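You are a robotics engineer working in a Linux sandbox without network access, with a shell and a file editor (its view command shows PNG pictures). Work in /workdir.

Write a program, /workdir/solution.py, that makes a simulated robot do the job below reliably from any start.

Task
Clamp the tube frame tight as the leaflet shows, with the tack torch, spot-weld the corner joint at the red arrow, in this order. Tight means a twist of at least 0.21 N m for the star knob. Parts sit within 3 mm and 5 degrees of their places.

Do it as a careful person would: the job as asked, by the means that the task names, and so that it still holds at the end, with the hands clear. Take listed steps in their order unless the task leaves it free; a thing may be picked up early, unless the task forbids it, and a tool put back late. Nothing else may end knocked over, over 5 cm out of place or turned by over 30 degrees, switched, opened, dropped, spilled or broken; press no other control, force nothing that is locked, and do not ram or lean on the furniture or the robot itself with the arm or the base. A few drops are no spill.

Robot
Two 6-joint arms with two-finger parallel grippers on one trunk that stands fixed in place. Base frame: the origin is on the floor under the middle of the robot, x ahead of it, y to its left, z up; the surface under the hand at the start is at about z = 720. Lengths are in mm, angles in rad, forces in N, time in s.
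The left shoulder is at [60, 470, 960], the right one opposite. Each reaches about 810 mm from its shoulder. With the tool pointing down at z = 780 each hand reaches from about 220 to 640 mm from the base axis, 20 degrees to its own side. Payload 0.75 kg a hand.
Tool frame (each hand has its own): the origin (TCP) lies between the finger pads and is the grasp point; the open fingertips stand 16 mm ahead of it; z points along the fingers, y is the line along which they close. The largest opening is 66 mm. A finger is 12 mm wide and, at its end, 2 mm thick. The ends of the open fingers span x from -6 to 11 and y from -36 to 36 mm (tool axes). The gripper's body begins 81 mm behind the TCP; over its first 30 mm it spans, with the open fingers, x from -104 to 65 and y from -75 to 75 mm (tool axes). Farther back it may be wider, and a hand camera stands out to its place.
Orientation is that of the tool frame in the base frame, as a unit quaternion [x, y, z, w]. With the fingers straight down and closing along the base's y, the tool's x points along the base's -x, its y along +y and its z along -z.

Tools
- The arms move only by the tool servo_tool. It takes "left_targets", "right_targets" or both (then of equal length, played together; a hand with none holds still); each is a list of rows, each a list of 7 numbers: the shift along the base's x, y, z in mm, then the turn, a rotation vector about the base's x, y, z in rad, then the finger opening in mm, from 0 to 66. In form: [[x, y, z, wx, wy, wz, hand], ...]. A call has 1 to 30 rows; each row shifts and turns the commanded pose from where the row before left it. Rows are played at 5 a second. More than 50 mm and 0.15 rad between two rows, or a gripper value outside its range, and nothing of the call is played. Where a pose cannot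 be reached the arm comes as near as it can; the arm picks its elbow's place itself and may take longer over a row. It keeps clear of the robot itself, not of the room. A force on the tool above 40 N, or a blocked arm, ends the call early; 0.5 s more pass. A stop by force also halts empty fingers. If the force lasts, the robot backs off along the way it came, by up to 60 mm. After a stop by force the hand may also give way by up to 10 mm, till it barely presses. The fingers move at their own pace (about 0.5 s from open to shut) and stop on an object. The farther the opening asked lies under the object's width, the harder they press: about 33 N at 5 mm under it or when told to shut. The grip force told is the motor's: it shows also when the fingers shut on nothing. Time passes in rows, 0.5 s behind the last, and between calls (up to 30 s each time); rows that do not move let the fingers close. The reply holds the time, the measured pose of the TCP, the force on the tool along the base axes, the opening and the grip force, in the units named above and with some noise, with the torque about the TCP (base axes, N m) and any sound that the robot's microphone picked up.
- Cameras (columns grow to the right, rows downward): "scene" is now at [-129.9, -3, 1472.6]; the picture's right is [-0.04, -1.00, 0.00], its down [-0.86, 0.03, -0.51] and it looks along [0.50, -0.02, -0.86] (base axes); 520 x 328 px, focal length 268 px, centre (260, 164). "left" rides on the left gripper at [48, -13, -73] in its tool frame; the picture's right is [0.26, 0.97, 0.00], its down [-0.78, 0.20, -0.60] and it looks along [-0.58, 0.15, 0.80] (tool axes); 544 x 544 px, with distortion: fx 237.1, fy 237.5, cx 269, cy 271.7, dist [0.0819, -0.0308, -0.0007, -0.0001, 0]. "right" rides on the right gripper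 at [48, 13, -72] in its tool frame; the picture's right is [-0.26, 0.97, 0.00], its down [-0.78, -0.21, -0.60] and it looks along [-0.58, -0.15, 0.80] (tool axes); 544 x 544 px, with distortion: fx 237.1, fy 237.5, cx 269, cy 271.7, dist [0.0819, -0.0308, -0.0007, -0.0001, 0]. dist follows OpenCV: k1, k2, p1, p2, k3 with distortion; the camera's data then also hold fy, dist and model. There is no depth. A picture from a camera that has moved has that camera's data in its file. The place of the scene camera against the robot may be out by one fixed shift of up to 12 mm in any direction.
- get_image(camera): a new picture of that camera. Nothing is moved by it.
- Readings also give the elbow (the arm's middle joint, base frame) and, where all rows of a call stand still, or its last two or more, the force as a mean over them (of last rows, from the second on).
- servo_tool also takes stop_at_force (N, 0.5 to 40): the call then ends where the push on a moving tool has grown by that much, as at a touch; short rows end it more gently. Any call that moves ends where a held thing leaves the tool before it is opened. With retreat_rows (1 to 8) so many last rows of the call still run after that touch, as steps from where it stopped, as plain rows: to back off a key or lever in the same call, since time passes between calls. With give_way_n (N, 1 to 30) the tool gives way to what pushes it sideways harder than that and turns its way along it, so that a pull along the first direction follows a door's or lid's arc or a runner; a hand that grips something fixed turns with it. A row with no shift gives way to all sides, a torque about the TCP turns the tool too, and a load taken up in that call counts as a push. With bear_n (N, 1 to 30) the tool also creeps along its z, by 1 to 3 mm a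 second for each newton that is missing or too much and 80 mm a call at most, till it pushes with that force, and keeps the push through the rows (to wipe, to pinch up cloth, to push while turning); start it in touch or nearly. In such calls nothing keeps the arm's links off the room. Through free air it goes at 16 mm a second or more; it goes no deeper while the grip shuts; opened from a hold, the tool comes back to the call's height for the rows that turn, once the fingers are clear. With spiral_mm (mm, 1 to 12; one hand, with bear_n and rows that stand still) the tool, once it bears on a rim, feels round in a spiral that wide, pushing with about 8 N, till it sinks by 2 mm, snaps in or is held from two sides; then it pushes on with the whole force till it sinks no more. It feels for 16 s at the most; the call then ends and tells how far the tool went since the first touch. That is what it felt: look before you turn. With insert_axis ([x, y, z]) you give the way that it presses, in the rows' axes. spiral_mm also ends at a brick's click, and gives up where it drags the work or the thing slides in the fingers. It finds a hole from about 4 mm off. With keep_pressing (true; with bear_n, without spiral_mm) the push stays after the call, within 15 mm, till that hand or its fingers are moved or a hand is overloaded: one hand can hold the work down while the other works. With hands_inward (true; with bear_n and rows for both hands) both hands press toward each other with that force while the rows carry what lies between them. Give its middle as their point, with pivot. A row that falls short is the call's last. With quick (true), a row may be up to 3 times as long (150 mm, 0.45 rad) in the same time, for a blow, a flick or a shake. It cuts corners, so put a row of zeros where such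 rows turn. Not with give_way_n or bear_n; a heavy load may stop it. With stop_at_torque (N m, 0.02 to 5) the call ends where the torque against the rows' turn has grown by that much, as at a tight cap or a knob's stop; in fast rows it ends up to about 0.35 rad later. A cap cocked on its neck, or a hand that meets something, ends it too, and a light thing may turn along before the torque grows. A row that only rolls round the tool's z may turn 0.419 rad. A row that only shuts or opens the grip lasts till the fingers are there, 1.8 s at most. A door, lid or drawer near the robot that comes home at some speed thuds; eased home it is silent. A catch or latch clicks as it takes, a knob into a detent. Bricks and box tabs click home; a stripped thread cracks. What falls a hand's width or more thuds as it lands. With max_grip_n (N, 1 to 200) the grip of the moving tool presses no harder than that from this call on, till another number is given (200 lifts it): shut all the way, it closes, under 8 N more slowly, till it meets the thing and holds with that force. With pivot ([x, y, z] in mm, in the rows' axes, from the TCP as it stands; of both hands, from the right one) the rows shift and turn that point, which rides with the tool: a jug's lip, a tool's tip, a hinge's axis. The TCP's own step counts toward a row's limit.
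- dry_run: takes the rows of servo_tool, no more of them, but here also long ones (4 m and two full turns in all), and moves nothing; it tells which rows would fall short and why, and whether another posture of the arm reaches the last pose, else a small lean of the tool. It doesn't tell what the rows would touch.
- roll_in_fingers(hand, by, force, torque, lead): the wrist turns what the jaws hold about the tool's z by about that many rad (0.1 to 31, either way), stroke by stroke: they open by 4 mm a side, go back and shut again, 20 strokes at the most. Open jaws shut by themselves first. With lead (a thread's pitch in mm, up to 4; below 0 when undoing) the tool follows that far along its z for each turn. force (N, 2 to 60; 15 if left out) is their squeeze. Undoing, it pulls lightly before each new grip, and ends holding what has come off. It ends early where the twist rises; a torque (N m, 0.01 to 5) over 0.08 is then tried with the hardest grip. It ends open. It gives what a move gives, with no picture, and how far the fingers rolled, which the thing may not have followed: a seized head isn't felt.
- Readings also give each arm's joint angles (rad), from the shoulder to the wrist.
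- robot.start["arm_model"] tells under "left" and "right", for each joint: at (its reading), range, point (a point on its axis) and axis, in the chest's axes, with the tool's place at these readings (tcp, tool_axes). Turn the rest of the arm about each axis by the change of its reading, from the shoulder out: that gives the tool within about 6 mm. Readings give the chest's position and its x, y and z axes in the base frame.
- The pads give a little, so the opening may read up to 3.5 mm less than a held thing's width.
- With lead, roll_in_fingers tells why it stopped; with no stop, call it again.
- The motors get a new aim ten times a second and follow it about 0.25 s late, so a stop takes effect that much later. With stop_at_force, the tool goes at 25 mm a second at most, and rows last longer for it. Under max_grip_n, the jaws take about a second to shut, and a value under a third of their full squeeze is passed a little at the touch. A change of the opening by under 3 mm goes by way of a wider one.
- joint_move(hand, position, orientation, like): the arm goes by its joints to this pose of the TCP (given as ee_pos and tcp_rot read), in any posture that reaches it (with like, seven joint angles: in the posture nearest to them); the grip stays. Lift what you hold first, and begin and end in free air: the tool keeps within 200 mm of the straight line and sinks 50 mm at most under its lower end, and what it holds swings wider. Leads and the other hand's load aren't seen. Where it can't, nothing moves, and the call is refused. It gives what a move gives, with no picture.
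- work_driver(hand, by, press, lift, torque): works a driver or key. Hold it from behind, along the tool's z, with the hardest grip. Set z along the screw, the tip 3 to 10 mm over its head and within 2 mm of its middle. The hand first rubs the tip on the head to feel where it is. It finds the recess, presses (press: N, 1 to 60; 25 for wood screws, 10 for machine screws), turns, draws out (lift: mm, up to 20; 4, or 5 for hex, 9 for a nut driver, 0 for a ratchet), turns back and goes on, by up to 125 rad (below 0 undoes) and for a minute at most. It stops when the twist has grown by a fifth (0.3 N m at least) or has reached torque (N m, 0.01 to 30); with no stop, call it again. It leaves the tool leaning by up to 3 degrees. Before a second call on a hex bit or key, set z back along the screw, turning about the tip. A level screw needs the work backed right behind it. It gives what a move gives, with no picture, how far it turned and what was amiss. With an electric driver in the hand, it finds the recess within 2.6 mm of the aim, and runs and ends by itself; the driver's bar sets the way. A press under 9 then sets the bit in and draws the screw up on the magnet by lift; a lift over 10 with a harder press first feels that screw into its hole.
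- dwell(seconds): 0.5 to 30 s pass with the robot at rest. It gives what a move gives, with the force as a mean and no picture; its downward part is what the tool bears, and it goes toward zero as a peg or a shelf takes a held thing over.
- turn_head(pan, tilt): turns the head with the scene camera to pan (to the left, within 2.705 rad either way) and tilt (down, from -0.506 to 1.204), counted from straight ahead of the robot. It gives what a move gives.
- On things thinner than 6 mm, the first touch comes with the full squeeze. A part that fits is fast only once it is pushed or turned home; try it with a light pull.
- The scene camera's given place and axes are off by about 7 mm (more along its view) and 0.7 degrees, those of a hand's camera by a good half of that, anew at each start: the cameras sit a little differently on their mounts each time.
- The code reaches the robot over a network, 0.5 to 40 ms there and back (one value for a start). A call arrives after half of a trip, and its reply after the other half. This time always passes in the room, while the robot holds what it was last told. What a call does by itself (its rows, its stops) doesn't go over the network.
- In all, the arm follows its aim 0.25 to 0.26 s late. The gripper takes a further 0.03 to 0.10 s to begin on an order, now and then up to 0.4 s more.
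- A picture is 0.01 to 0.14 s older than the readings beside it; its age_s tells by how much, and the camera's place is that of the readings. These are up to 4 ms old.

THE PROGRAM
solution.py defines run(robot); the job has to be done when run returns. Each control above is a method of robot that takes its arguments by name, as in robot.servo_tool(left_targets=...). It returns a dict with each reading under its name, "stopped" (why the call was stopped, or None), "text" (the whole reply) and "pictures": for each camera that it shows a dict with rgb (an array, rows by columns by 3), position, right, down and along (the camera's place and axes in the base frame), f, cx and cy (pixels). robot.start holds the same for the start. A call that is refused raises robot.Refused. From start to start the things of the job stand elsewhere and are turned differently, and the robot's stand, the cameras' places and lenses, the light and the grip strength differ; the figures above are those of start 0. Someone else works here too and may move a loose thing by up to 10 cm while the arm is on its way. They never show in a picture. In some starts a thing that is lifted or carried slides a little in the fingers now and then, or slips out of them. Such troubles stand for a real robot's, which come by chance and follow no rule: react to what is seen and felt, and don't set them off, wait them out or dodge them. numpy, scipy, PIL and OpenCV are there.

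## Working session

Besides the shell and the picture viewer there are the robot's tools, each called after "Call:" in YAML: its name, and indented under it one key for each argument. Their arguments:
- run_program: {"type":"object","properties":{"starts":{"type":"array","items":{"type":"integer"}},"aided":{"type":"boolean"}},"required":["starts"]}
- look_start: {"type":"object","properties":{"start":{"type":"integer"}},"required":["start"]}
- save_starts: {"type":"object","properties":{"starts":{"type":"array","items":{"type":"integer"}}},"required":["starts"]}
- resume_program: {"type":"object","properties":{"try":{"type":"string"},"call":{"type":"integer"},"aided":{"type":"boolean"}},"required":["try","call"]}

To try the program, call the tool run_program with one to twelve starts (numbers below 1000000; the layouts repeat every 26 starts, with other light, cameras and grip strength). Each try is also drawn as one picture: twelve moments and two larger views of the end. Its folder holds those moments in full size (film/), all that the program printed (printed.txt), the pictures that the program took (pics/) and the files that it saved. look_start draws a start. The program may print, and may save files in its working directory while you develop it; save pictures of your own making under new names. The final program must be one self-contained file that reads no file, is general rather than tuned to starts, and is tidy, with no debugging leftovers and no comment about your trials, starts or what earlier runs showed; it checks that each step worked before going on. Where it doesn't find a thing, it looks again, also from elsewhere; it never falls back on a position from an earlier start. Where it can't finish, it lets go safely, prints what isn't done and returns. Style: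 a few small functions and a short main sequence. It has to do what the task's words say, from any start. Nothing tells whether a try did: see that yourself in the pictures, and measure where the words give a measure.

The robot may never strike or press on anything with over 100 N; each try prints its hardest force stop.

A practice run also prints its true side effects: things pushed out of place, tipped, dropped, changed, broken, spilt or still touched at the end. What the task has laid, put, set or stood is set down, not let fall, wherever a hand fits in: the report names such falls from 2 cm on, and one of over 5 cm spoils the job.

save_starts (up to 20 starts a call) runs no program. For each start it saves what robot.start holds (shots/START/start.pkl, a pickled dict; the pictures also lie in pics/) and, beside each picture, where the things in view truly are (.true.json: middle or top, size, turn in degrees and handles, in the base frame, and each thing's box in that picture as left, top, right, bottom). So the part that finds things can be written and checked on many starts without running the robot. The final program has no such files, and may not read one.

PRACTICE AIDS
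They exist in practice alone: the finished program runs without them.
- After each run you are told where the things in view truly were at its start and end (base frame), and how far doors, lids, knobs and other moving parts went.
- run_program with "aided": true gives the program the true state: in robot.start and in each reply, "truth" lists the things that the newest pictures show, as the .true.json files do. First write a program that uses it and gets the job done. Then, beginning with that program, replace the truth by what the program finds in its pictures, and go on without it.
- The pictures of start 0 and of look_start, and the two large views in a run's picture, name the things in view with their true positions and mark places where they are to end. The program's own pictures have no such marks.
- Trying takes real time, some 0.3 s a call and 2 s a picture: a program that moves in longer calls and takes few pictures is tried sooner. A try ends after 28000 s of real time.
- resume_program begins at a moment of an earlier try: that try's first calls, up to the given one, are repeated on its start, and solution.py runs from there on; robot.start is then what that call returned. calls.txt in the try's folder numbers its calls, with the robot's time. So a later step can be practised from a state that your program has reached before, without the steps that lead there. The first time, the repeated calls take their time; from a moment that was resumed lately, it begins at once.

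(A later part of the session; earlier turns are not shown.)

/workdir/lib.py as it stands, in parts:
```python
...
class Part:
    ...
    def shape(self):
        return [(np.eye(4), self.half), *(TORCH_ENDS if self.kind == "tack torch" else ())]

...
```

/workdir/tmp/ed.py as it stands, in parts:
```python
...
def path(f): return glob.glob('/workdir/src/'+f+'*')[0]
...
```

Call:
run_program:
  starts: [163,175,176,159,161,166,170,171,173,178,180,181]

```text
start 163: the program ran to its end; ended at 2411 s after 1365 calls; force stops 7, the hardest at 40 N; side effects: none; picture: runs/060_start163/film.png
truly, at the start (base frame, mm): long tube middle [600.0, 210.0, 730.0], turned -173.0 degrees; long tube middle [548.0, 280.0, 730.0], turned 2.0 degrees; cross tube middle [421.0, 336.0, 730.0], turned -2.0 degrees; cross tube middle [621.0, 335.0, 730.0], turned 3.0 degrees; cross tube middle [427.0, 394.0, 730.0], turned -2.0 degrees; cross tube middle [650.0, 377.0, 730.0], turned -1.0 degrees; short tube middle [386.0, -216.0, 730.0], turned -4.0 degrees; short tube middle [427.0, -274.0, 730.0], turned -9.0 degrees; short tube middle [533.0, -259.0, 730.0], turned 175.0 degrees; short tube middle [490.0, -339.0, 730.0], turned 152.0 degrees; short tube middle [684.0, -232.0, 730.0], turned -28.0 degrees; short tube middle [639.0, -333.0, 730.0], turned -28.0 degrees; clamp bar middle [589.0, 503.0, 725.0], turned -157.0 degrees; star knob middle [454.0, -415.0, 730.0], turned -165.0 degrees; star knob middle [384.0, -366.0, 730.0], turned -161.0 degrees; tack torch middle [547.0, -430.0, 800.0], turned 180.0 degrees
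truly, at the end (base frame, mm): long tube middle [425.0, -10.0, 742.0], turned 90.0 degrees; long tube middle [605.0, -10.0, 742.0], turned -90.0 degrees; cross tube middle [515.0, -160.0, 742.0], turned 180.0 degrees; cross tube middle [515.0, 140.0, 742.0], turned 0.0 degrees; cross tube middle [515.0, 40.0, 742.0], turned 0.0 degrees; cross tube middle [515.0, -60.0, 742.0], turned 0.0 degrees; short tube middle [550.0, 90.0, 742.0], turned -90.0 degrees; short tube middle [480.0, -111.0, 742.0], turned -90.0 degrees; short tube middle [480.0, 90.0, 742.0], turned 90.0 degrees; short tube middle [480.0, -9.0, 742.0], turned -90.0 degrees; short tube middle [550.0, -111.0, 742.0], turned 90.0 degrees; short tube middle [550.0, -10.0, 742.0], turned 90.0 degrees; clamp bar middle [514.0, -9.0, 757.0], turned 90.0 degrees; star knob middle [515.0, -110.0, 772.0], turned 104.0 degrees; star knob middle [515.0, 90.0, 772.0], turned -72.0 degrees; tack torch middle [549.0, -429.0, 800.0], turned -180.0 degrees
Looking again: the cross tube is not in its seat.
Looking again: the fingers did not get down to the short tube.
Looking again: the short tube slipped out.
The knob is tight at 0.41 N m.
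Looking again: the star knob slipped out.
The knob is tight at 0.40 N m.
Looking again: no bead shows on the joint.

start 175: the program ran to its end; ended at 1474 s after 799 calls; force stops 0; side effects: none; picture: runs/060_start175/film.png
truly, at the start (base frame, mm): long tube middle [455.0, 157.0, 730.0], turned 0.0 degrees; long tube middle [459.0, 211.0, 730.0], turned 6.0 degrees; cross tube middle [393.0, 282.0, 730.0], turned 3.0 degrees; cross tube middle [586.0, 285.0, 730.0], turned 1.0 degrees; cross tube middle [391.0, 327.0, 730.0], turned -5.0 degrees; cross tube middle [603.0, 334.0, 730.0], turned -7.0 degrees; short tube middle [363.0, -301.0, 730.0], turned 9.0 degrees; short tube middle [430.0, -397.0, 730.0], turned 19.0 degrees; short tube middle [478.0, -269.0, 730.0], turned 6.0 degrees; short tube middle [469.0, -320.0, 730.0], turned -5.0 degrees; short tube middle [695.0, -178.0, 730.0], turned 44.0 degrees; short tube middle [624.0, -357.0, 730.0], turned -19.0 degrees; clamp bar middle [469.0, 419.0, 725.0], turned -11.0 degrees; star knob middle [326.0, -510.0, 730.0], turned 110.0 degrees; star knob middle [517.0, -425.0, 730.0], turned 34.0 degrees; tack torch middle [498.0, -480.0, 800.0], turned -180.0 degrees
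truly, at the end (base frame, mm): long tube middle [375.0, -60.0, 742.0], turned 90.0 degrees; long tube middle [555.0, -60.0, 742.0], turned -90.0 degrees; cross tube middle [465.0, -210.0, 742.0], turned -180.0 degrees; cross tube middle [466.0, 90.0, 742.0], turned 0.0 degrees; cross tube middle [466.0, -110.0, 742.0], turned -180.0 degrees; cross tube middle [466.0, -9.0, 742.0], turned 0.0 degrees; short tube middle [430.0, -161.0, 742.0], turned 90.0 degrees; short tube middle [430.0, -61.0, 742.0], turned 90.0 degrees; short tube middle [430.0, 40.0, 742.0], turned 90.0 degrees; short tube middle [500.0, -161.0, 742.0], turned -90.0 degrees; short tube middle [500.0, 41.0, 742.0], turned 90.0 degrees; short tube middle [500.0, -59.0, 742.0], turned 90.0 degrees; clamp bar middle [465.0, -60.0, 757.0], turned 90.0 degrees; star knob middle [465.0, -160.0, 772.0], turned -51.0 degrees; star knob middle [465.0, 40.0, 772.0], turned 128.0 degrees; tack torch middle [499.0, -481.0, 800.0], turned -180.0 degrees
The knob is tight at 0.36 N m.
The knob is tight at 0.38 N m.

start 176: the program ran to its end; ended at 1858 s after 1135 calls; force stops 1, the hardest at 40 N; side effects: none; picture: runs/060_start176/film.png
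truly, at the start (base frame, mm): long tube middle [474.0, 130.0, 730.0], turned -3.0 degrees; long tube middle [503.0, 184.0, 730.0], turned 2.0 degrees; cross tube middle [395.0, 225.0, 730.0], turned 0.0 degrees; cross tube middle [584.0, 234.0, 730.0], turned 2.0 degrees; cross tube middle [399.0, 280.0, 730.0], turned -4.0 degrees; cross tube middle [574.0, 280.0, 730.0], turned -3.0 degrees; short tube middle [286.0, -354.0, 730.0], turned -93.0 degrees; short tube middle [372.0, -342.0, 730.0], turned -126.0 degrees; short tube middle [468.0, -323.0, 730.0], turned 0.0 degrees; short tube middle [558.0, -413.0, 730.0], turned 6.0 degrees; short tube middle [613.0, -244.0, 730.0], turned 91.0 degrees; short tube middle [594.0, -357.0, 730.0], turned -174.0 degrees; clamp bar middle [498.0, 342.0, 725.0], turned 5.0 degrees; star knob middle [348.0, -537.0, 730.0], turned -159.0 degrees; star knob middle [409.0, -434.0, 730.0], turned -39.0 degrees; tack torch middle [497.0, -530.0, 800.0], turned 180.0 degrees
truly, at the end (base frame, mm): long tube middle [375.0, -110.0, 742.0], turned -90.0 degrees; long tube middle [555.0, -110.0, 742.0], turned 90.0 degrees; cross tube middle [466.0, -260.0, 742.0], turned -180.0 degrees; cross tube middle [466.0, 40.0, 742.0], turned 0.0 degrees; cross tube middle [466.0, -160.0, 742.0], turned 0.0 degrees; cross tube middle [465.0, -60.0, 742.0], turned -180.0 degrees; short tube middle [430.0, -109.0, 742.0], turned -90.0 degrees; short tube middle [430.0, -211.0, 742.0], turned 90.0 degrees; short tube middle [430.0, -9.0, 742.0], turned -90.0 degrees; short tube middle [500.0, -110.0, 742.0], turned -90.0 degrees; short tube middle [500.0, -9.0, 742.0], turned 90.0 degrees; short tube middle [500.0, -211.0, 742.0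], turned -90.0 degrees; clamp bar middle [465.0, -109.0, 757.0], turned 90.0 degrees; star knob middle [465.0, -210.0, 772.0], turned 74.0 degrees; star knob middle [465.0, -10.0, 772.0], turned -36.0 degrees; tack torch middle [500.0, -531.0, 800.0], turned -180.0 degrees
Looking again: the short tube slipped out.
Looking again: the bar does not go over the studs.
Looking again: the bar does not go over the studs.
The knob is tight at 0.35 N m.
The knob is tight at 0.39 N m.

start 159: the program ran to its end; ended at 1513 s after 846 calls; force stops 0; side effects: none; picture: runs/060_start159/film.png
truly, at the start (base frame, mm): long tube middle [441.0, 218.0, 730.0], turned -176.0 degrees; long tube middle [504.0, 281.0, 730.0], turned 3.0 degrees; cross tube middle [396.0, 327.0, 730.0], turned 0.0 degrees; cross tube middle [585.0, 325.0, 730.0], turned 0.0 degrees; cross tube middle [409.0, 395.0, 730.0], turned -11.0 degrees; cross tube middle [621.0, 384.0, 730.0], turned -16.0 degrees; short tube middle [345.0, -224.0, 730.0], turned -9.0 degrees; short tube middle [351.0, -279.0, 730.0], turned 5.0 degrees; short tube middle [478.0, -248.0, 730.0], turned -167.0 degrees; short tube middle [455.0, -306.0, 730.0], turned -4.0 degrees; short tube middle [654.0, -238.0, 730.0], turned 15.0 degrees; short tube middle [608.0, -362.0, 730.0], turned -103.0 degrees; clamp bar middle [518.0, 487.0, 725.0], turned 14.0 degrees; star knob middle [414.0, -394.0, 730.0], turned -14.0 degrees; star knob middle [543.0, -320.0, 730.0], turned 67.0 degrees; tack torch middle [497.0, -430.0, 800.0], turned 180.0 degrees
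truly, at the end (base frame, mm): long tube middle [375.0, -10.0, 742.0], turned 90.0 degrees; long tube middle [555.0, -10.0, 742.0], turned -90.0 degrees; cross tube middle [464.0, -160.0, 742.0], turned 180.0 degrees; cross tube middle [466.0, 140.0, 742.0], turned 0.0 degrees; cross tube middle [465.0, -60.0, 742.0], turned 180.0 degrees; cross tube middle [466.0, 40.0, 742.0], turned 0.0 degrees; short tube middle [430.0, 90.0, 742.0], turned -90.0 degrees; short tube middle [430.0, -111.0, 742.0], turned -90.0 degrees; short tube middle [500.0, 91.0, 742.0], turned -90.0 degrees; short tube middle [500.0, -111.0, 742.0], turned -90.0 degrees; short tube middle [500.0, -10.0, 742.0], turned 90.0 degrees; short tube middle [430.0, -11.0, 742.0], turned 90.0 degrees; clamp bar middle [464.0, -10.0, 757.0], turned 90.0 degrees; star knob middle [465.0, -110.0, 772.0], turned -111.0 degrees; star knob middle [465.0, 90.0, 772.0], turned 48.0 degrees; tack torch middle [498.0, -431.0, 800.0], turned 180.0 degrees
Looking again: the cross tube is not in its seat.
The knob is tight at 0.41 N m.
The knob is tight at 0.37 N m.

start 161: the program ran to its end; ended at 1381 s after 760 calls; force stops 0; side effects: none; picture: runs/060_start161/film.png
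truly, at the start (base frame, mm): long tube middle [535.0, 204.0, 730.0], turned -1.0 degrees; long tube middle [503.0, 251.0, 730.0], turned -1.0 degrees; cross tube middle [399.0, 299.0, 730.0], turned 0.0 degrees; cross tube middle [596.0, 293.0, 730.0], turned -1.0 degrees; cross tube middle [390.0, 346.0, 730.0], turned 2.0 degrees; cross tube middle [595.0, 384.0, 730.0], turned -172.0 degrees; short tube middle [373.0, -240.0, 730.0], turned 17.0 degrees; short tube middle [351.0, -313.0, 730.0], turned -4.0 degrees; short tube middle [477.0, -229.0, 730.0], turned -10.0 degrees; short tube middle [498.0, -299.0, 730.0], turned 6.0 degrees; short tube middle [641.0, -142.0, 730.0], turned -13.0 degrees; short tube middle [575.0, -332.0, 730.0], turned -93.0 degrees; clamp bar middle [469.0, 489.0, 725.0], turned 159.0 degrees; star knob middle [356.0, -400.0, 730.0], turned 38.0 degrees; star knob middle [474.0, -352.0, 730.0], turned 93.0 degrees; tack torch middle [497.0, -430.0, 800.0], turned 180.0 degrees
truly, at the end (base frame, mm): long tube middle [375.0, -10.0, 742.0], turned -90.0 degrees; long tube middle [555.0, -10.0, 742.0], turned -90.0 degrees; cross tube middle [465.0, -160.0, 742.0], turned -180.0 degrees; cross tube middle [465.0, 140.0, 742.0], turned 0.0 degrees; cross tube middle [466.0, -60.0, 742.0], turned 180.0 degrees; cross tube middle [464.0, 40.0, 742.0], turned -180.0 degrees; short tube middle [500.0, -111.0, 742.0], turned -90.0 degrees; short tube middle [430.0, -9.0, 742.0], turned -90.0 degrees; short tube middle [430.0, 90.0, 742.0], turned -90.0 degrees; short tube middle [430.0, -111.0, 742.0], turned -90.0 degrees; short tube middle [500.0, 90.0, 742.0], turned -90.0 degrees; short tube middle [500.0, -10.0, 742.0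], turned 90.0 degrees; clamp bar middle [466.0, -10.0, 757.0], turned -90.0 degrees; star knob middle [465.0, -110.0, 772.0], turned 56.0 degrees; star knob middle [465.0, 90.0, 772.0], turned -87.0 degrees; tack torch middle [496.0, -430.0, 800.0], turned 180.0 degrees
The knob is tight at 0.41 N m.
The knob is tight at 0.32 N m.

start 166: the program ran to its end; ended at 1466 s after 824 calls; force stops 1, the hardest at 40 N; side effects: none; picture: runs/060_start166/film.png
truly, at the start (base frame, mm): long tube middle [489.0, 234.0, 730.0], turned -2.0 degrees; long tube middle [485.0, 275.0, 730.0], turned 0.0 degrees; cross tube middle [409.0, 315.0, 730.0], turned -2.0 degrees; cross tube middle [585.0, 325.0, 730.0], turned 0.0 degrees; cross tube middle [399.0, 370.0, 730.0], turned 10.0 degrees; cross tube middle [532.0, 428.0, 730.0], turned -3.0 degrees; short tube middle [346.0, -223.0, 730.0], turned 4.0 degrees; short tube middle [344.0, -315.0, 730.0], turned -17.0 degrees; short tube middle [454.0, -220.0, 730.0], turned -8.0 degrees; short tube middle [477.0, -276.0, 730.0], turned -9.0 degrees; short tube middle [590.0, -241.0, 730.0], turned -27.0 degrees; short tube middle [650.0, -373.0, 730.0], turned 66.0 degrees; clamp bar middle [472.0, 516.0, 725.0], turned -167.0 degrees; star knob middle [551.0, -354.0, 730.0], turned -69.0 degrees; star knob middle [306.0, -7.0, 730.0], turned -18.0 degrees; tack torch middle [497.0, -430.0, 800.0], turned 180.0 degrees
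truly, at the end (base frame, mm): long tube middle [375.0, -10.0, 742.0], turned -90.0 degrees; long tube middle [555.0, -10.0, 742.0], turned -90.0 degrees; cross tube middle [465.0, -160.0, 742.0], turned -180.0 degrees; cross tube middle [466.0, 140.0, 742.0], turned 0.0 degrees; cross tube middle [465.0, -60.0, 742.0], turned -180.0 degrees; cross tube middle [465.0, 40.0, 742.0], turned 0.0 degrees; short tube middle [430.0, 91.0, 742.0], turned -90.0 degrees; short tube middle [500.0, -10.0, 742.0], turned -90.0 degrees; short tube middle [500.0, 91.0, 742.0], turned 90.0 degrees; short tube middle [430.0, -111.0, 742.0], turned -90.0 degrees; short tube middle [500.0, -111.0, 742.0], turned 90.0 degrees; short tube middle [430.0, -11.0, 742.0], turned -90.0 degrees; clamp bar middle [465.0, -10.0, 757.0], turned -90.0 degrees; star knob middle [465.0, -110.0, 772.0], turned -7.0 degrees; star knob middle [465.0, 90.0, 772.0], turned -51.0 degrees; tack torch middle [497.0, -431.0, 800.0], turned -179.0 degrees
The knob is tight at 0.41 N m.
The knob is tight at 0.38 N m.

start 170: the program ran to its end; ended at 1704 s after 959 calls; force stops 1, the hardest at 40 N; side effects: none; picture: runs/060_start170/film.png
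truly, at the start (base frame, mm): long tube middle [459.0, 167.0, 730.0], turned 2.0 degrees; long tube middle [535.0, 218.0, 730.0], turned 1.0 degrees; cross tube middle [401.0, 267.0, 730.0], turned -7.0 degrees; cross tube middle [605.0, 266.0, 730.0], turned 0.0 degrees; cross tube middle [379.0, 323.0, 730.0], turned 0.0 degrees; cross tube middle [584.0, 328.0, 730.0], turned 3.0 degrees; short tube middle [344.0, -269.0, 730.0], turned -5.0 degrees; short tube middle [349.0, -385.0, 730.0], turned -8.0 degrees; short tube middle [503.0, -291.0, 730.0], turned -107.0 degrees; short tube middle [486.0, -410.0, 730.0], turned -161.0 degrees; short tube middle [592.0, -272.0, 730.0], turned 16.0 degrees; short tube middle [661.0, -397.0, 730.0], turned -97.0 degrees; clamp bar middle [468.0, 420.0, 725.0], turned -18.0 degrees; star knob middle [405.0, -514.0, 730.0], turned 106.0 degrees; tack torch middle [497.0, -480.0, 800.0], turned 180.0 degrees; frame jig middle [465.0, -60.0, 746.0], turned -90.0 degrees
truly, at the end (base frame, mm): long tube middle [375.0, -60.0, 742.0], turned 90.0 degrees; long tube middle [555.0, -60.0, 742.0], turned -90.0 degrees; cross tube middle [465.0, -210.0, 742.0], turned 180.0 degrees; cross tube middle [465.0, 90.0, 742.0], turned 0.0 degrees; cross tube middle [465.0, -110.0, 742.0], turned -180.0 degrees; cross tube middle [466.0, -10.0, 742.0], turned 0.0 degrees; short tube middle [430.0, 41.0, 742.0], turned -90.0 degrees; short tube middle [430.0, -160.0, 742.0], turned 90.0 degrees; short tube middle [500.0, -160.0, 742.0], turned 90.0 degrees; short tube middle [500.0, -60.0, 742.0], turned 90.0 degrees; short tube middle [500.0, 41.0, 742.0], turned 90.0 degrees; short tube middle [430.0, -61.0, 742.0], turned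 -90.0 degrees; clamp bar middle [465.0, -59.0, 757.0], turned 90.0 degrees; star knob middle [465.0, 40.0, 772.0], turned 40.0 degrees; star knob middle [465.0, -160.0, 772.0], turned -141.0 degrees; tack torch middle [500.0, -481.0, 800.0], turned 180.0 degrees
truly, parts that move: weld start button slides from 0 (shut) to 4 (open) mm: -0 at the start, -0 to -0 on the way, -0 at the end
Looking again: the long tube slipped out.
Looking again: the cross tube slipped out.
Looking again: the cross tube is not where it was.
The knob is tight at 0.41 N m.
The knob is tight at 0.46 N m.
Looking again: no bead shows on the joint.

start 171: the program ran to its end; ended at 1769 s after 991 calls; force stops 2, the hardest at 40 N; side effects: none; picture: runs/060_start171/film.png
truly, at the start (base frame, mm): long tube middle [522.0, 156.0, 730.0], turned -4.0 degrees; long tube middle [540.0, 213.0, 730.0], turned 1.0 degrees; cross tube middle [448.0, 266.0, 730.0], turned -4.0 degrees; cross tube middle [632.0, 271.0, 730.0], turned 2.0 degrees; cross tube middle [450.0, 322.0, 730.0], turned 3.0 degrees; cross tube middle [636.0, 321.0, 730.0], turned 4.0 degrees; short tube middle [414.0, -344.0, 730.0], turned -120.0 degrees; short tube middle [358.0, -367.0, 730.0], turned 88.0 degrees; short tube middle [583.0, -260.0, 730.0], turned 0.0 degrees; short tube middle [393.0, -264.0, 730.0], turned -11.0 degrees; short tube middle [730.0, -281.0, 730.0], turned 13.0 degrees; short tube middle [597.0, -328.0, 730.0], turned 31.0 degrees; clamp bar middle [514.0, 425.0, 725.0], turned -15.0 degrees; star knob middle [499.0, -292.0, 730.0], turned 2.0 degrees; star knob middle [525.0, -559.0, 730.0], turned -43.0 degrees; tack torch middle [547.0, -480.0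, 800.0], turned 180.0 degrees
truly, at the end (base frame, mm): long tube middle [425.0, -60.0, 742.0], turned -90.0 degrees; long tube middle [605.0, -60.0, 742.0], turned -90.0 degrees; cross tube middle [515.0, -210.0, 742.0], turned 180.0 degrees; cross tube middle [516.0, 90.0, 742.0], turned 0.0 degrees; cross tube middle [515.0, -110.0, 742.0], turned 0.0 degrees; cross tube middle [516.0, -10.0, 742.0], turned 0.0 degrees; short tube middle [480.0, -161.0, 742.0], turned 90.0 degrees; short tube middle [480.0, -59.0, 742.0], turned -90.0 degrees; short tube middle [480.0, 41.0, 742.0], turned 90.0 degrees; short tube middle [550.0, 40.0, 742.0], turned 90.0 degrees; short tube middle [550.0, -60.0, 742.0], turned 90.0 degrees; short tube middle [550.0, -161.0, 742.0], turned 90.0 degrees; clamp bar middle [515.0, -59.0, 757.0], turned -90.0 degrees; star knob middle [515.0, 40.0, 772.0], turned 101.0 degrees; star knob middle [515.0, -160.0, 772.0], turned -146.0 degrees; tack torch middle [548.0, -481.0, 800.0], turned 180.0 degrees
Looking again: the knob is not tight yet.
The knob is tight at 0.35 N m.
The knob is tight at 0.38 N m.

start 173: the program ran to its end; ended at 1557 s after 867 calls; force stops 0; side effects: none; picture: runs/060_start173/film.png
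truly, at the start (base frame, mm): long tube middle [517.0, 115.0, 730.0], turned -8.0 degrees; long tube middle [520.0, 181.0, 730.0], turned 0.0 degrees; cross tube middle [445.0, 225.0, 730.0], turned 0.0 degrees; cross tube middle [666.0, 231.0, 730.0], turned -7.0 degrees; cross tube middle [460.0, 273.0, 730.0], turned 0.0 degrees; cross tube middle [635.0, 275.0, 730.0], turned 0.0 degrees; short tube middle [418.0, -358.0, 730.0], turned -29.0 degrees; short tube middle [422.0, -439.0, 730.0], turned -176.0 degrees; short tube middle [532.0, -330.0, 730.0], turned -10.0 degrees; short tube middle [542.0, -387.0, 730.0], turned -9.0 degrees; short tube middle [694.0, -353.0, 730.0], turned -71.0 degrees; short tube middle [641.0, -459.0, 730.0], turned 73.0 degrees; clamp bar middle [616.0, 379.0, 725.0], turned 165.0 degrees; star knob middle [492.0, -624.0, 730.0], turned -93.0 degrees; tack torch middle [547.0, -530.0, 800.0], turned 180.0 degrees; frame jig middle [515.0, -110.0, 746.0], turned -90.0 degrees
truly, at the end (base frame, mm): long tube middle [425.0, -110.0, 742.0], turned -90.0 degrees; long tube middle [605.0, -110.0, 742.0], turned -90.0 degrees; cross tube middle [515.0, -260.0, 742.0], turned -180.0 degrees; cross tube middle [516.0, -160.0, 742.0], turned 180.0 degrees; cross tube middle [516.0, 40.0, 742.0], turned 0.0 degrees; cross tube middle [515.0, -60.0, 742.0], turned 0.0 degrees; short tube middle [480.0, -9.0, 742.0], turned -90.0 degrees; short tube middle [480.0, -210.0, 742.0], turned -90.0 degrees; short tube middle [550.0, -9.0, 742.0], turned 90.0 degrees; short tube middle [550.0, -210.0, 742.0], turned -90.0 degrees; short tube middle [550.0, -109.0, 742.0], turned 90.0 degrees; short tube middle [480.0, -109.0, 742.0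], turned -90.0 degrees; clamp bar middle [515.0, -110.0, 757.0], turned 90.0 degrees; star knob middle [515.0, -210.0, 772.0], turned -64.0 degrees; star knob middle [515.0, -10.0, 772.0], turned -105.0 degrees; tack torch middle [553.0, -535.0, 820.0], turned -165.0 degrees
The knob is tight at 0.36 N m.
The knob is tight at 0.36 N m.

start 178: the program ran to its end; ended at 1488 s after 818 calls; force stops 0; side effects: none; picture: runs/060_start178/film.png
truly, at the start (base frame, mm): long tube middle [429.0, 224.0, 730.0], turned -1.0 degrees; long tube middle [463.0, 273.0, 730.0], turned 2.0 degrees; cross tube middle [330.0, 366.0, 730.0], turned -1.0 degrees; cross tube middle [582.0, 337.0, 730.0], turned 0.0 degrees; cross tube middle [421.0, 515.0, 730.0], turned -32.0 degrees; cross tube middle [542.0, 381.0, 730.0], turned 3.0 degrees; short tube middle [325.0, -232.0, 730.0], turned -155.0 degrees; short tube middle [337.0, -376.0, 730.0], turned 7.0 degrees; short tube middle [420.0, -245.0, 730.0], turned 0.0 degrees; short tube middle [333.0, -303.0, 730.0], turned -150.0 degrees; short tube middle [529.0, -219.0, 730.0], turned 172.0 degrees; short tube middle [434.0, -318.0, 730.0], turned 147.0 degrees; clamp bar middle [435.0, 425.0, 725.0], turned 0.0 degrees; star knob middle [251.0, -151.0, 730.0], turned 98.0 degrees; star knob middle [401.0, -488.0, 730.0], turned -147.0 degrees; tack torch middle [447.0, -430.0, 800.0], turned 180.0 degrees
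truly, at the end (base frame, mm): long tube middle [325.0, -10.0, 742.0], turned -90.0 degrees; long tube middle [505.0, -10.0, 742.0], turned 90.0 degrees; cross tube middle [415.0, 140.0, 742.0], turned 0.0 degrees; cross tube middle [416.0, -160.0, 742.0], turned 180.0 degrees; cross tube middle [416.0, 40.0, 742.0], turned 0.0 degrees; cross tube middle [415.0, -60.0, 742.0], turned 0.0 degrees; short tube middle [380.0, 91.0, 742.0], turned 90.0 degrees; short tube middle [380.0, -10.0, 742.0], turned 90.0 degrees; short tube middle [450.0, -111.0, 742.0], turned -90.0 degrees; short tube middle [380.0, -111.0, 742.0], turned -90.0 degrees; short tube middle [450.0, 90.0, 742.0], turned -90.0 degrees; short tube middle [450.0, -9.0, 742.0], turned -90.0 degrees; clamp bar middle [415.0, -11.0, 757.0], turned 90.0 degrees; star knob middle [415.0, 90.0, 772.0], turned -31.0 degrees; star knob middle [415.0, -110.0, 772.0], turned -38.0 degrees; tack torch middle [447.0, -430.0, 800.0], turned 180.0 degrees
Looking again: the cross tube slipped out.
Looking again: the short tube slipped out.
The knob is tight at 0.42 N m.
The knob is tight at 0.34 N m.

start 180: the program ran to its end; ended at 1491 s after 814 calls; force stops 1, the hardest at 40 N; side effects: none; picture: runs/060_start180/film.png
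truly, at the start (base frame, mm): long tube middle [465.0, 250.0, 730.0], turned -176.0 degrees; long tube middle [453.0, 320.0, 730.0], turned 1.0 degrees; cross tube middle [386.0, 374.0, 730.0], turned 11.0 degrees; cross tube middle [595.0, 380.0, 730.0], turned -7.0 degrees; cross tube middle [379.0, 429.0, 730.0], turned -1.0 degrees; cross tube middle [572.0, 435.0, 730.0], turned 1.0 degrees; short tube middle [345.0, -236.0, 730.0], turned -118.0 degrees; short tube middle [435.0, -233.0, 730.0], turned 0.0 degrees; short tube middle [464.0, -182.0, 730.0], turned 1.0 degrees; short tube middle [475.0, -305.0, 730.0], turned 72.0 degrees; short tube middle [644.0, -189.0, 730.0], turned 25.0 degrees; short tube middle [590.0, -288.0, 730.0], turned -4.0 degrees; clamp bar middle [526.0, 496.0, 725.0], turned -5.0 degrees; star knob middle [357.0, -424.0, 730.0], turned -3.0 degrees; star knob middle [382.0, -319.0, 730.0], turned -15.0 degrees; tack torch middle [497.0, -380.0, 800.0], turned 180.0 degrees
truly, at the end (base frame, mm): long tube middle [375.0, 40.0, 742.0], turned 90.0 degrees; long tube middle [555.0, 40.0, 742.0], turned 90.0 degrees; cross tube middle [466.0, -110.0, 742.0], turned 180.0 degrees; cross tube middle [464.0, 190.0, 742.0], turned 0.0 degrees; cross tube middle [465.0, -10.0, 742.0], turned 180.0 degrees; cross tube middle [465.0, 90.0, 742.0], turned 0.0 degrees; short tube middle [430.0, -61.0, 742.0], turned 90.0 degrees; short tube middle [430.0, 140.0, 742.0], turned -90.0 degrees; short tube middle [500.0, 140.0, 742.0], turned 90.0 degrees; short tube middle [430.0, 39.0, 742.0], turned -90.0 degrees; short tube middle [500.0, -61.0, 742.0], turned 90.0 degrees; short tube middle [500.0, 40.0, 742.0], turned 90.0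 degrees; clamp bar middle [465.0, 41.0, 757.0], turned 90.0 degrees; star knob middle [465.0, -60.0, 772.0], turned 63.0 degrees; star knob middle [465.0, 140.0, 772.0], turned -152.0 degrees; tack torch middle [498.0, -381.0, 800.0], turned -180.0 degrees
The knob is tight at 0.38 N m.
The knob is tight at 0.40 N m.

start 181: the program ran to its end; ended at 1442 s after 772 calls; force stops 1, the hardest at 40 N; side effects: none; picture: runs/060_start181/film.png
truly, at the start (base frame, mm): long tube middle [510.0, 158.0, 730.0], turned 1.0 degrees; long tube middle [505.0, 215.0, 730.0], turned 7.0 degrees; cross tube middle [377.0, 288.0, 730.0], turned -1.0 degrees; cross tube middle [604.0, 277.0, 730.0], turned -2.0 degrees; cross tube middle [404.0, 325.0, 730.0], turned -1.0 degrees; cross tube middle [668.0, 341.0, 730.0], turned 13.0 degrees; short tube middle [333.0, -284.0, 730.0], turned -156.0 degrees; short tube middle [369.0, -341.0, 730.0], turned -1.0 degrees; short tube middle [484.0, -291.0, 730.0], turned -178.0 degrees; short tube middle [486.0, -350.0, 730.0], turned 149.0 degrees; short tube middle [648.0, -282.0, 730.0], turned -3.0 degrees; short tube middle [564.0, -368.0, 730.0], turned 90.0 degrees; clamp bar middle [454.0, 415.0, 725.0], turned 7.0 degrees; star knob middle [340.0, -397.0, 730.0], turned -32.0 degrees; star knob middle [410.0, -529.0, 730.0], turned 83.0 degrees; tack torch middle [497.0, -480.0, 800.0], turned 180.0 degrees
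truly, at the end (base frame, mm): long tube middle [375.0, -60.0, 742.0], turned -90.0 degrees; long tube middle [555.0, -60.0, 742.0], turned -90.0 degrees; cross tube middle [466.0, -210.0, 742.0], turned -180.0 degrees; cross tube middle [465.0, 90.0, 742.0], turned 0.0 degrees; cross tube middle [466.0, -110.0, 742.0], turned -180.0 degrees; cross tube middle [464.0, -10.0, 742.0], turned 0.0 degrees; short tube middle [430.0, 41.0, 742.0], turned 90.0 degrees; short tube middle [430.0, -161.0, 742.0], turned 90.0 degrees; short tube middle [500.0, 41.0, 742.0], turned 90.0 degrees; short tube middle [500.0, -161.0, 742.0], turned 90.0 degrees; short tube middle [500.0, -59.0, 742.0], turned 90.0 degrees; short tube middle [430.0, -61.0, 742.0], turned 90.0 degrees; clamp bar middle [464.0, -59.0, 757.0], turned 90.0 degrees; star knob middle [465.0, 40.0, 772.0], turned 33.0 degrees; star knob middle [465.0, -160.0, 772.0], turned -163.0 degrees; tack torch middle [497.0, -481.0, 800.0], turned 180.0 degrees
Looking again: the cross tube had to be pushed clear.
The knob is tight at 0.38 N m.
The knob is tight at 0.34 N m.
```

```bash
cd /workdir; ls runs/060_start173; ls runs/060_start173/pics | tail -24; tail -12 runs/060_start173/calls.txt | cut -c1-200; cat runs/060_start173/pics/$(ls runs/060_start173/pics | grep json | tail -1); cat bead.py
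```

```text
calls.txt
film
film.png
pics
printed.txt
solution.py
883_right.json
883_right.png
886_right.json
886_right.png
887_left.json
887_left.png
891_right.json
891_right.png
894_right.json
894_right.png
897_right.json
897_right.png
900_right.json
900_right.png
903_right.json
903_right.png
906_right.json
906_right.png
909_right.json
909_right.png
918_right.json
918_right.png
925_right.json
925_right.png
856 1538.7 s servo_tool
857 1542.2 s servo_tool
858 1543.5 s servo_tool
859 1543.6 s get_image
860 1545.3 s servo_tool
861 1547.2 s servo_tool
862 1547.9 s servo_tool
863 1548.9 s servo_tool
864 1551.0 s servo_tool
865 1554.2 s servo_tool
866 1554.2 s get_image
867 1557.2 s servo_tool
{"position": [343.8, -291.1, 939.8], "right": [-0.2109, 0.9773, 0.019], "down": [0.7817, 0.1569, 0.6036], "along": [0.5868, 0.1421, -0.7971], "f": 237.1, "cx": 269.0, "cy": 271.7, "fy": 237.5, "dist": [0.0819, -0.0308, -0.0007, -0.0001, 0], "model": "radial", "age_s": 0.05}"""bead.py RUN... : ortho view of the joint in the last hand picture(s)"""
import sys; sys.path.insert(0,'/workdir')
from show import *
ims=[]
for a in sys.argv[1:]:
  for run in sorted(glob.glob(f'/workdir/runs/{a}*')):
    log,L=looks(run)
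    if not L: continue
    n=max(L); p=getpic(run,n,L); im=ortho(p,shift(z=21),-110,-50,-180,-120,0.2); cv2.putText(im,os.path.basename(run),(4,290),0,.5,(255,255,0),1); ims.append(im)
save('a.png',tile(ims,min(len(ims),5)))
```

View /workdir/runs/060_start173/film.png

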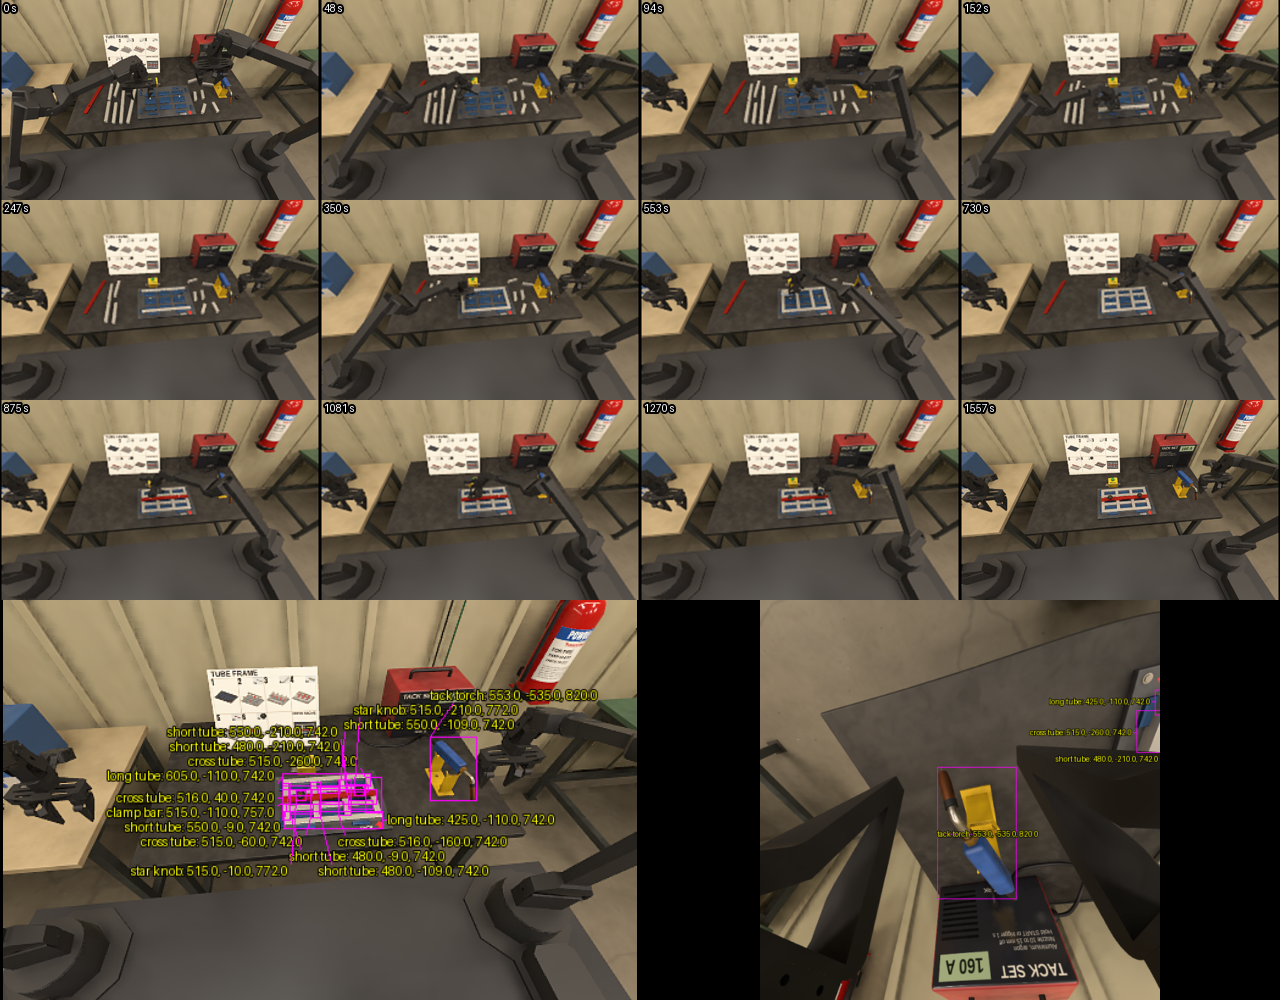

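```bash
cd /workdir; cat > tmp/fin.py <<'E'
"""fin.py RUN n... : tile raw pictures of a run;  fin.py -b RUNprefix : bead crops from the last hand picture"""
import sys, glob, os, json, cv2, numpy as np
def tile(ims, c):
    h, w = max(i.shape[0] for i in ims), max(i.shape[1] for i in ims)
    ims = [np.pad(i, ((0, h - i.shape[0]), (0, w - i.shape[1]), (0, 0))) for i in ims]
    ims += [np.zeros_like(ims[0])] * (-len(ims) % c)
    return np.vstack([np.hstack(ims[i:i + c]) for i in range(0, len(ims), c)])
def num(f): return int(os.path.basename(f).split('_')[0])
if sys.argv[1] == '-b':
    ims = []
    for run in sorted(r for a in sys.argv[2:] for r in glob.glob(f'/workdir/runs/{a}*')):
        f = sorted(glob.glob(run + '/pics/*_right.png'), key=num)[-1]
        im = cv2.imread(f)[150:390, 150:390]
        im = cv2.resize(im, None, fx=1.5, fy=1.5, interpolation=cv2.INTER_CUBIC)
        cv2.putText(im, os.path.basename(run), (4, 16), 0, .5, (0, 255, 255), 1); ims.append(im)
    cv2.imwrite('/workdir/tmp/a.png', tile(ims, 4))
else:
    ims = []
    for n in sys.argv[2:]:
        f = [f for f in glob.glob(f'/workdir/runs/{sys.argv[1]}*/pics/*.png') if num(f) == int(n)][0]
        im = cv2.imread(f); cv2.putText(im, os.path.basename(f), (4, 16), 0, .5, (0, 255, 255), 1); ims.append(im)
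    cv2.imwrite('/workdir/tmp/a.png', tile(ims, 3))
E
python3 tmp/fin.py 060_start173 $(ls runs/060_start173/pics | grep png | sort -n | tail -22 | head -5 | cut -d_ -f1 | tail -3) 906 909 918; cp tmp/a.png tmp/b.png; python3 tmp/fin.py -b 060; ls runs/060_start173/pics | grep png | sort -n | tail -26 | tr '\n' ' '
```

```text
748_right.png 753_right.png 756_right.png 765_right.png 767_right.png 846_right.png 848_right.png 861_right.png 863_right.png 865_right.png 870_right.png 873_right.png 880_left.png 882_left.png 883_right.png 886_right.png 887_left.png 891_right.png 894_right.png 897_right.png 900_right.png 903_right.png 906_right.png 909_right.png 918_right.png 925_right.png 
```

View /workdir/tmp/b.png

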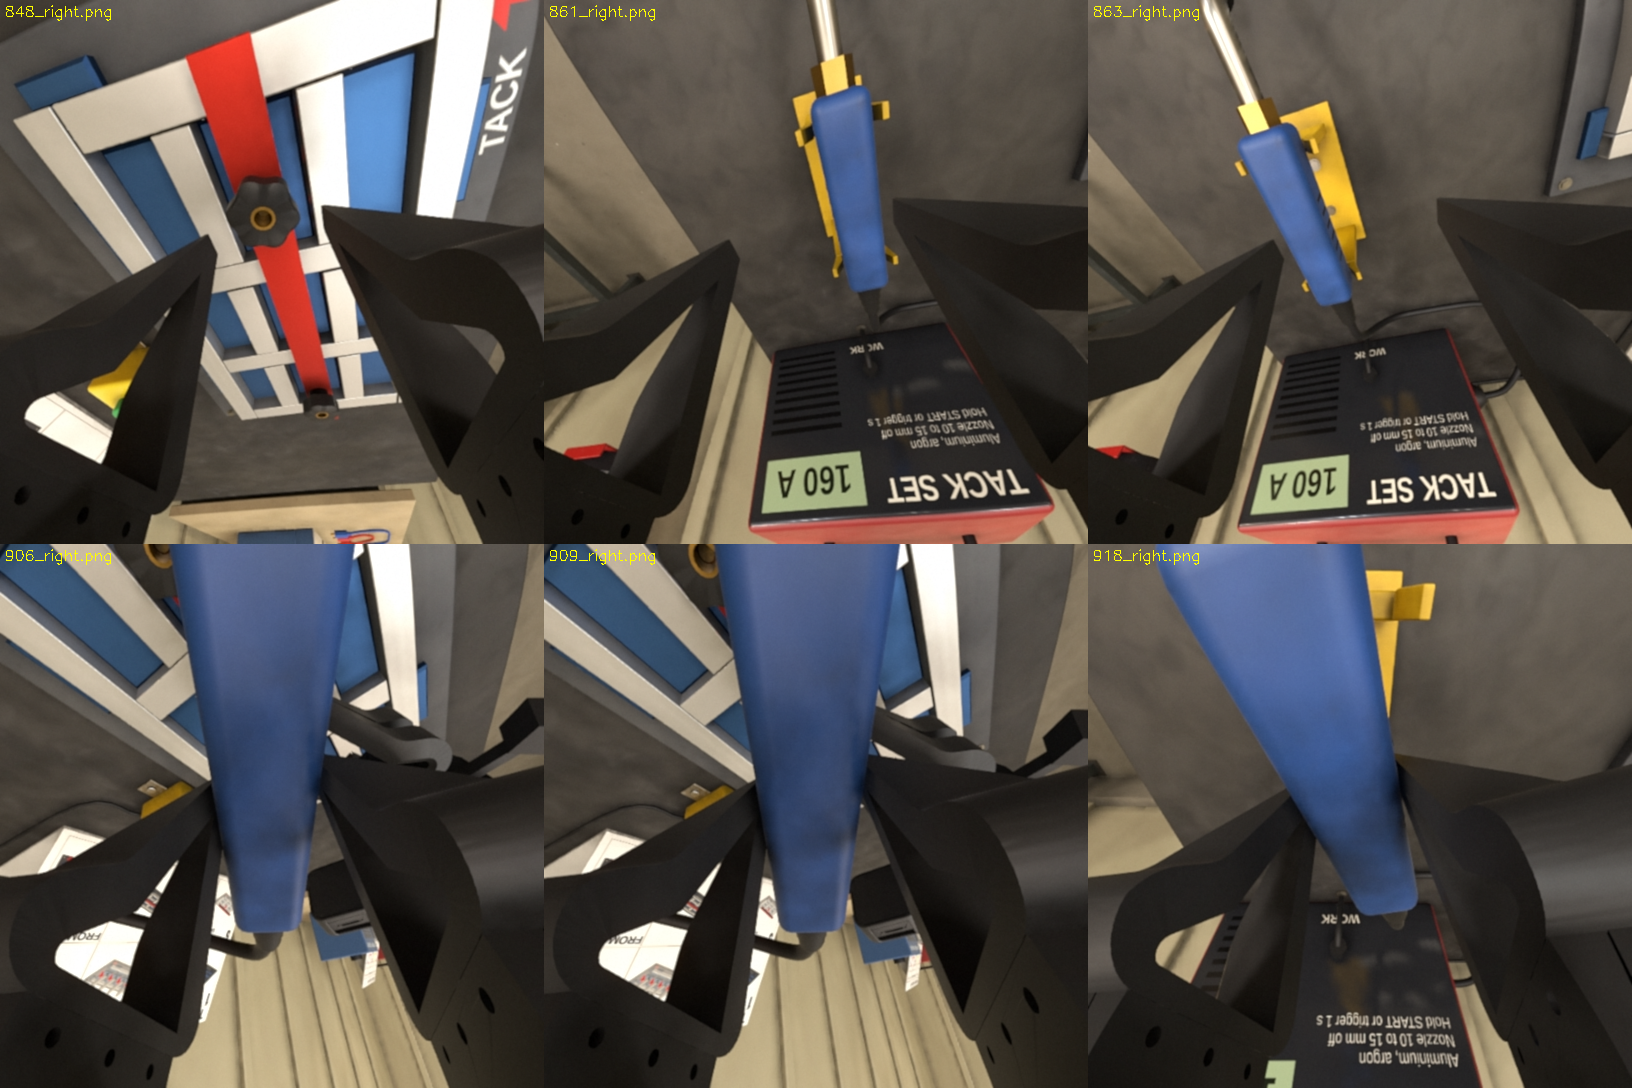

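View /workdir/tmp/a.png

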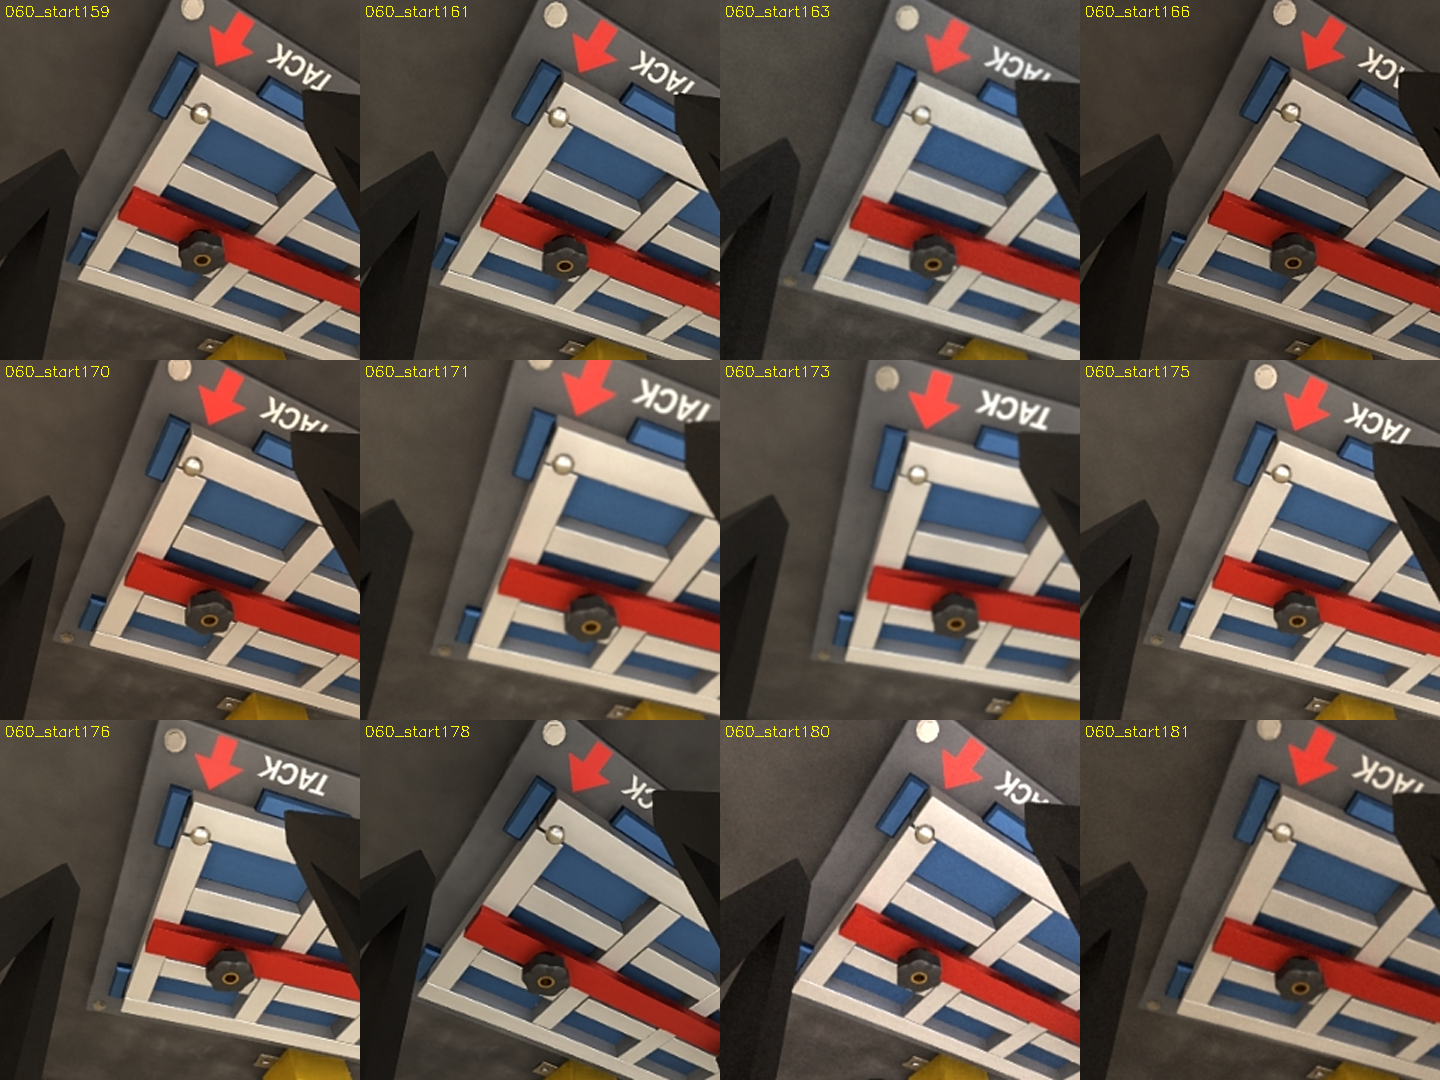

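```bash
cd /workdir; python3 tmp/fin.py 060_start173 865 870 873 883 887 891; cp tmp/a.png tmp/b.png; sed -n 815,867p runs/060_start173/calls.txt | awk '{printf "%s %s %s; ", $1,$2,$4}'; for n in 865 870 873 883 891 909 918; do cat runs/060_start173/pics/${n}_right.json | cut -c1-150; echo; done; grep -n "class Part" -A48 src/c_parts.py
```

```text
815 1479.3 get_image; 816 1480.9 servo_tool; 817 1482.5 servo_tool; 818 1484.0 servo_tool; 819 1490.7 servo_tool; 820 1492.6 servo_tool; 821 1492.7 get_image; 822 1496.0 servo_tool; 823 1496.1 get_image; 824 1496.1 get_image; 825 1497.5 servo_tool; 826 1502.5 servo_tool; 827 1502.5 get_image; 828 1502.6 get_image; 829 1504.4 servo_tool; 830 1505.7 servo_tool; 831 1506.4 servo_tool; 832 1506.4 get_image; 833 1508.2 servo_tool; 834 1509.0 servo_tool; 835 1509.0 get_image; 836 1510.6 servo_tool; 837 1511.3 servo_tool; 838 1511.3 get_image; 839 1513.2 servo_tool; 840 1513.9 servo_tool; 841 1513.9 get_image; 842 1515.5 servo_tool; 843 1516.3 servo_tool; 844 1516.3 get_image; 845 1517.9 servo_tool; 846 1518.6 servo_tool; 847 1518.6 get_image; 848 1520.2 servo_tool; 849 1521.0 servo_tool; 850 1521.0 get_image; 851 1525.4 servo_tool; 852 1526.9 servo_tool; 853 1528.2 servo_tool; 854 1531.0 servo_tool; 855 1533.5 servo_tool; 856 1538.7 servo_tool; 857 1542.2 servo_tool; 858 1543.5 servo_tool; 859 1543.6 get_image; 860 1545.3 servo_tool; 861 1547.2 servo_tool; 862 1547.9 servo_tool; 863 1548.9 servo_tool; 864 1551.0 servo_tool; 865 1554.2 servo_tool; 866 1554.2 get_image; 867 1557.2 servo_tool; {"position": [533.7, -514.0, 943.8], "right": [0.2981, 0.9544, 0.0193], "down": [0.7564, -0.2484, 0.6051], "along": [0.5823, -0.1658, -0.7959], "f": 2

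{"position": [532.8, -515.4, 934.9], "right": [0.2964, 0.9549, 0.0161], "down": [0.7657, -0.2476, 0.5937], "along": [0.5709, -0.1637, -0.8045], "f": 2

{"position": [480.1, -218.0, 941.4], "right": [-0.6226, 0.7367, 0.2636], "down": [0.5901, 0.2209, 0.7764], "along": [0.5138, 0.639, -0.5723], "f": 237

{"position": [476.5, -213.0, 936.3], "right": [-0.6692, 0.6957, 0.2611], "down": [0.5527, 0.2311, 0.8007], "along": [0.4967, 0.6802, -0.5391], "f": 23

{"position": [478.0, -216.1, 928.7], "right": [-0.7393, 0.6316, 0.2336], "down": [0.4986, 0.2802, 0.8204], "along": [0.4526, 0.7229, -0.522], "f": 237

{"position": [481.0, -222.5, 924.3], "right": [-0.818, 0.5471, 0.1777], "down": [0.4224, 0.3615, 0.8312], "along": [0.3905, 0.755, -0.5268], "f": 237.

{"position": [524.5, -524.6, 924.4], "right": [0.0299, 0.9995, 0.0106], "down": [0.7788, -0.0299, 0.6266], "along": [0.6266, -0.0105, -0.7793], "f": 2

20:class Part:
21-    """A part as a box about its middle, with x along its length."""
22-
23-    def __init__(self, kind, pose):
24-        self.kind, self.pose, self.half = kind, pose, np.array(SIZES[kind]) / 2
25-        self.score, self.placed, self.lost = 0.0, False, False
26-        self.points = np.concatenate([apply(inner, box_points(half, 8)) for inner, half in self.shape])
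27-        if kind == "star knob":
28-            self.points = self.points[norm(self.points[:, :2], axis=1) < 17.5]
29-
30-    @property
31-    def shape(self):
32-        return [(np.eye(4), self.half), *(TORCH_ENDS if self.kind == "tack torch" else ())]
33-
34-    @property
35-    def box(self):
36-        return self.pose, self.half * ([0.9, 0.9, 1] if self.kind == "star knob" else 1)
37-
38-    @property
39-    def boxes(self):
40-        return [self.box] + carried(self.pose, self.shape[1:])
41-
42-    @property
43-    def on_table(self):
44-        return self.pose[2, 3] - self.half[2] < TABLE + 2.5
45-
46-    def off(self, pose):
47-        """How far the lower edges of both ends lie from where they would in that pose, along its axes."""
48-        ends = self.half * [[-1, 0, -1], [1, 0, -1]]
49-        return apply(inv(pose) @ self.pose, ends) - ends
50-
51-
52-def box_points(half, spacing):
53-    """Points on the faces of a box."""
54-    points = grid(*(np.linspace(-h, h, int(2 * h / spacing) + 2) for h in half))
55-    return points[(abs(points) >= np.array(half) - 1e-6).any(1)]
56-
57-
58-def distance_to(box, points):
59-    """Signed distances of points from a box."""
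60-    out = abs(apply(inv(box[0]), points)) - box[1]
61-    return norm(np.maximum(out, 0), axis=-1) + np.minimum(out.max(-1), 0)
62-
63-
64-def paint_of(pic, kind):
65-    """A picture in which parts of this kind are bright: by their metal, colour or brass ring."""
66-    red, green, blue = cv2.split(pic.rgb)
67-    if kind == "star knob":
68-        return red - np.median(((red + 1) / (blue + 1))[(pic.grey > 25) & (pic.hidden == 0)]) * blue
```

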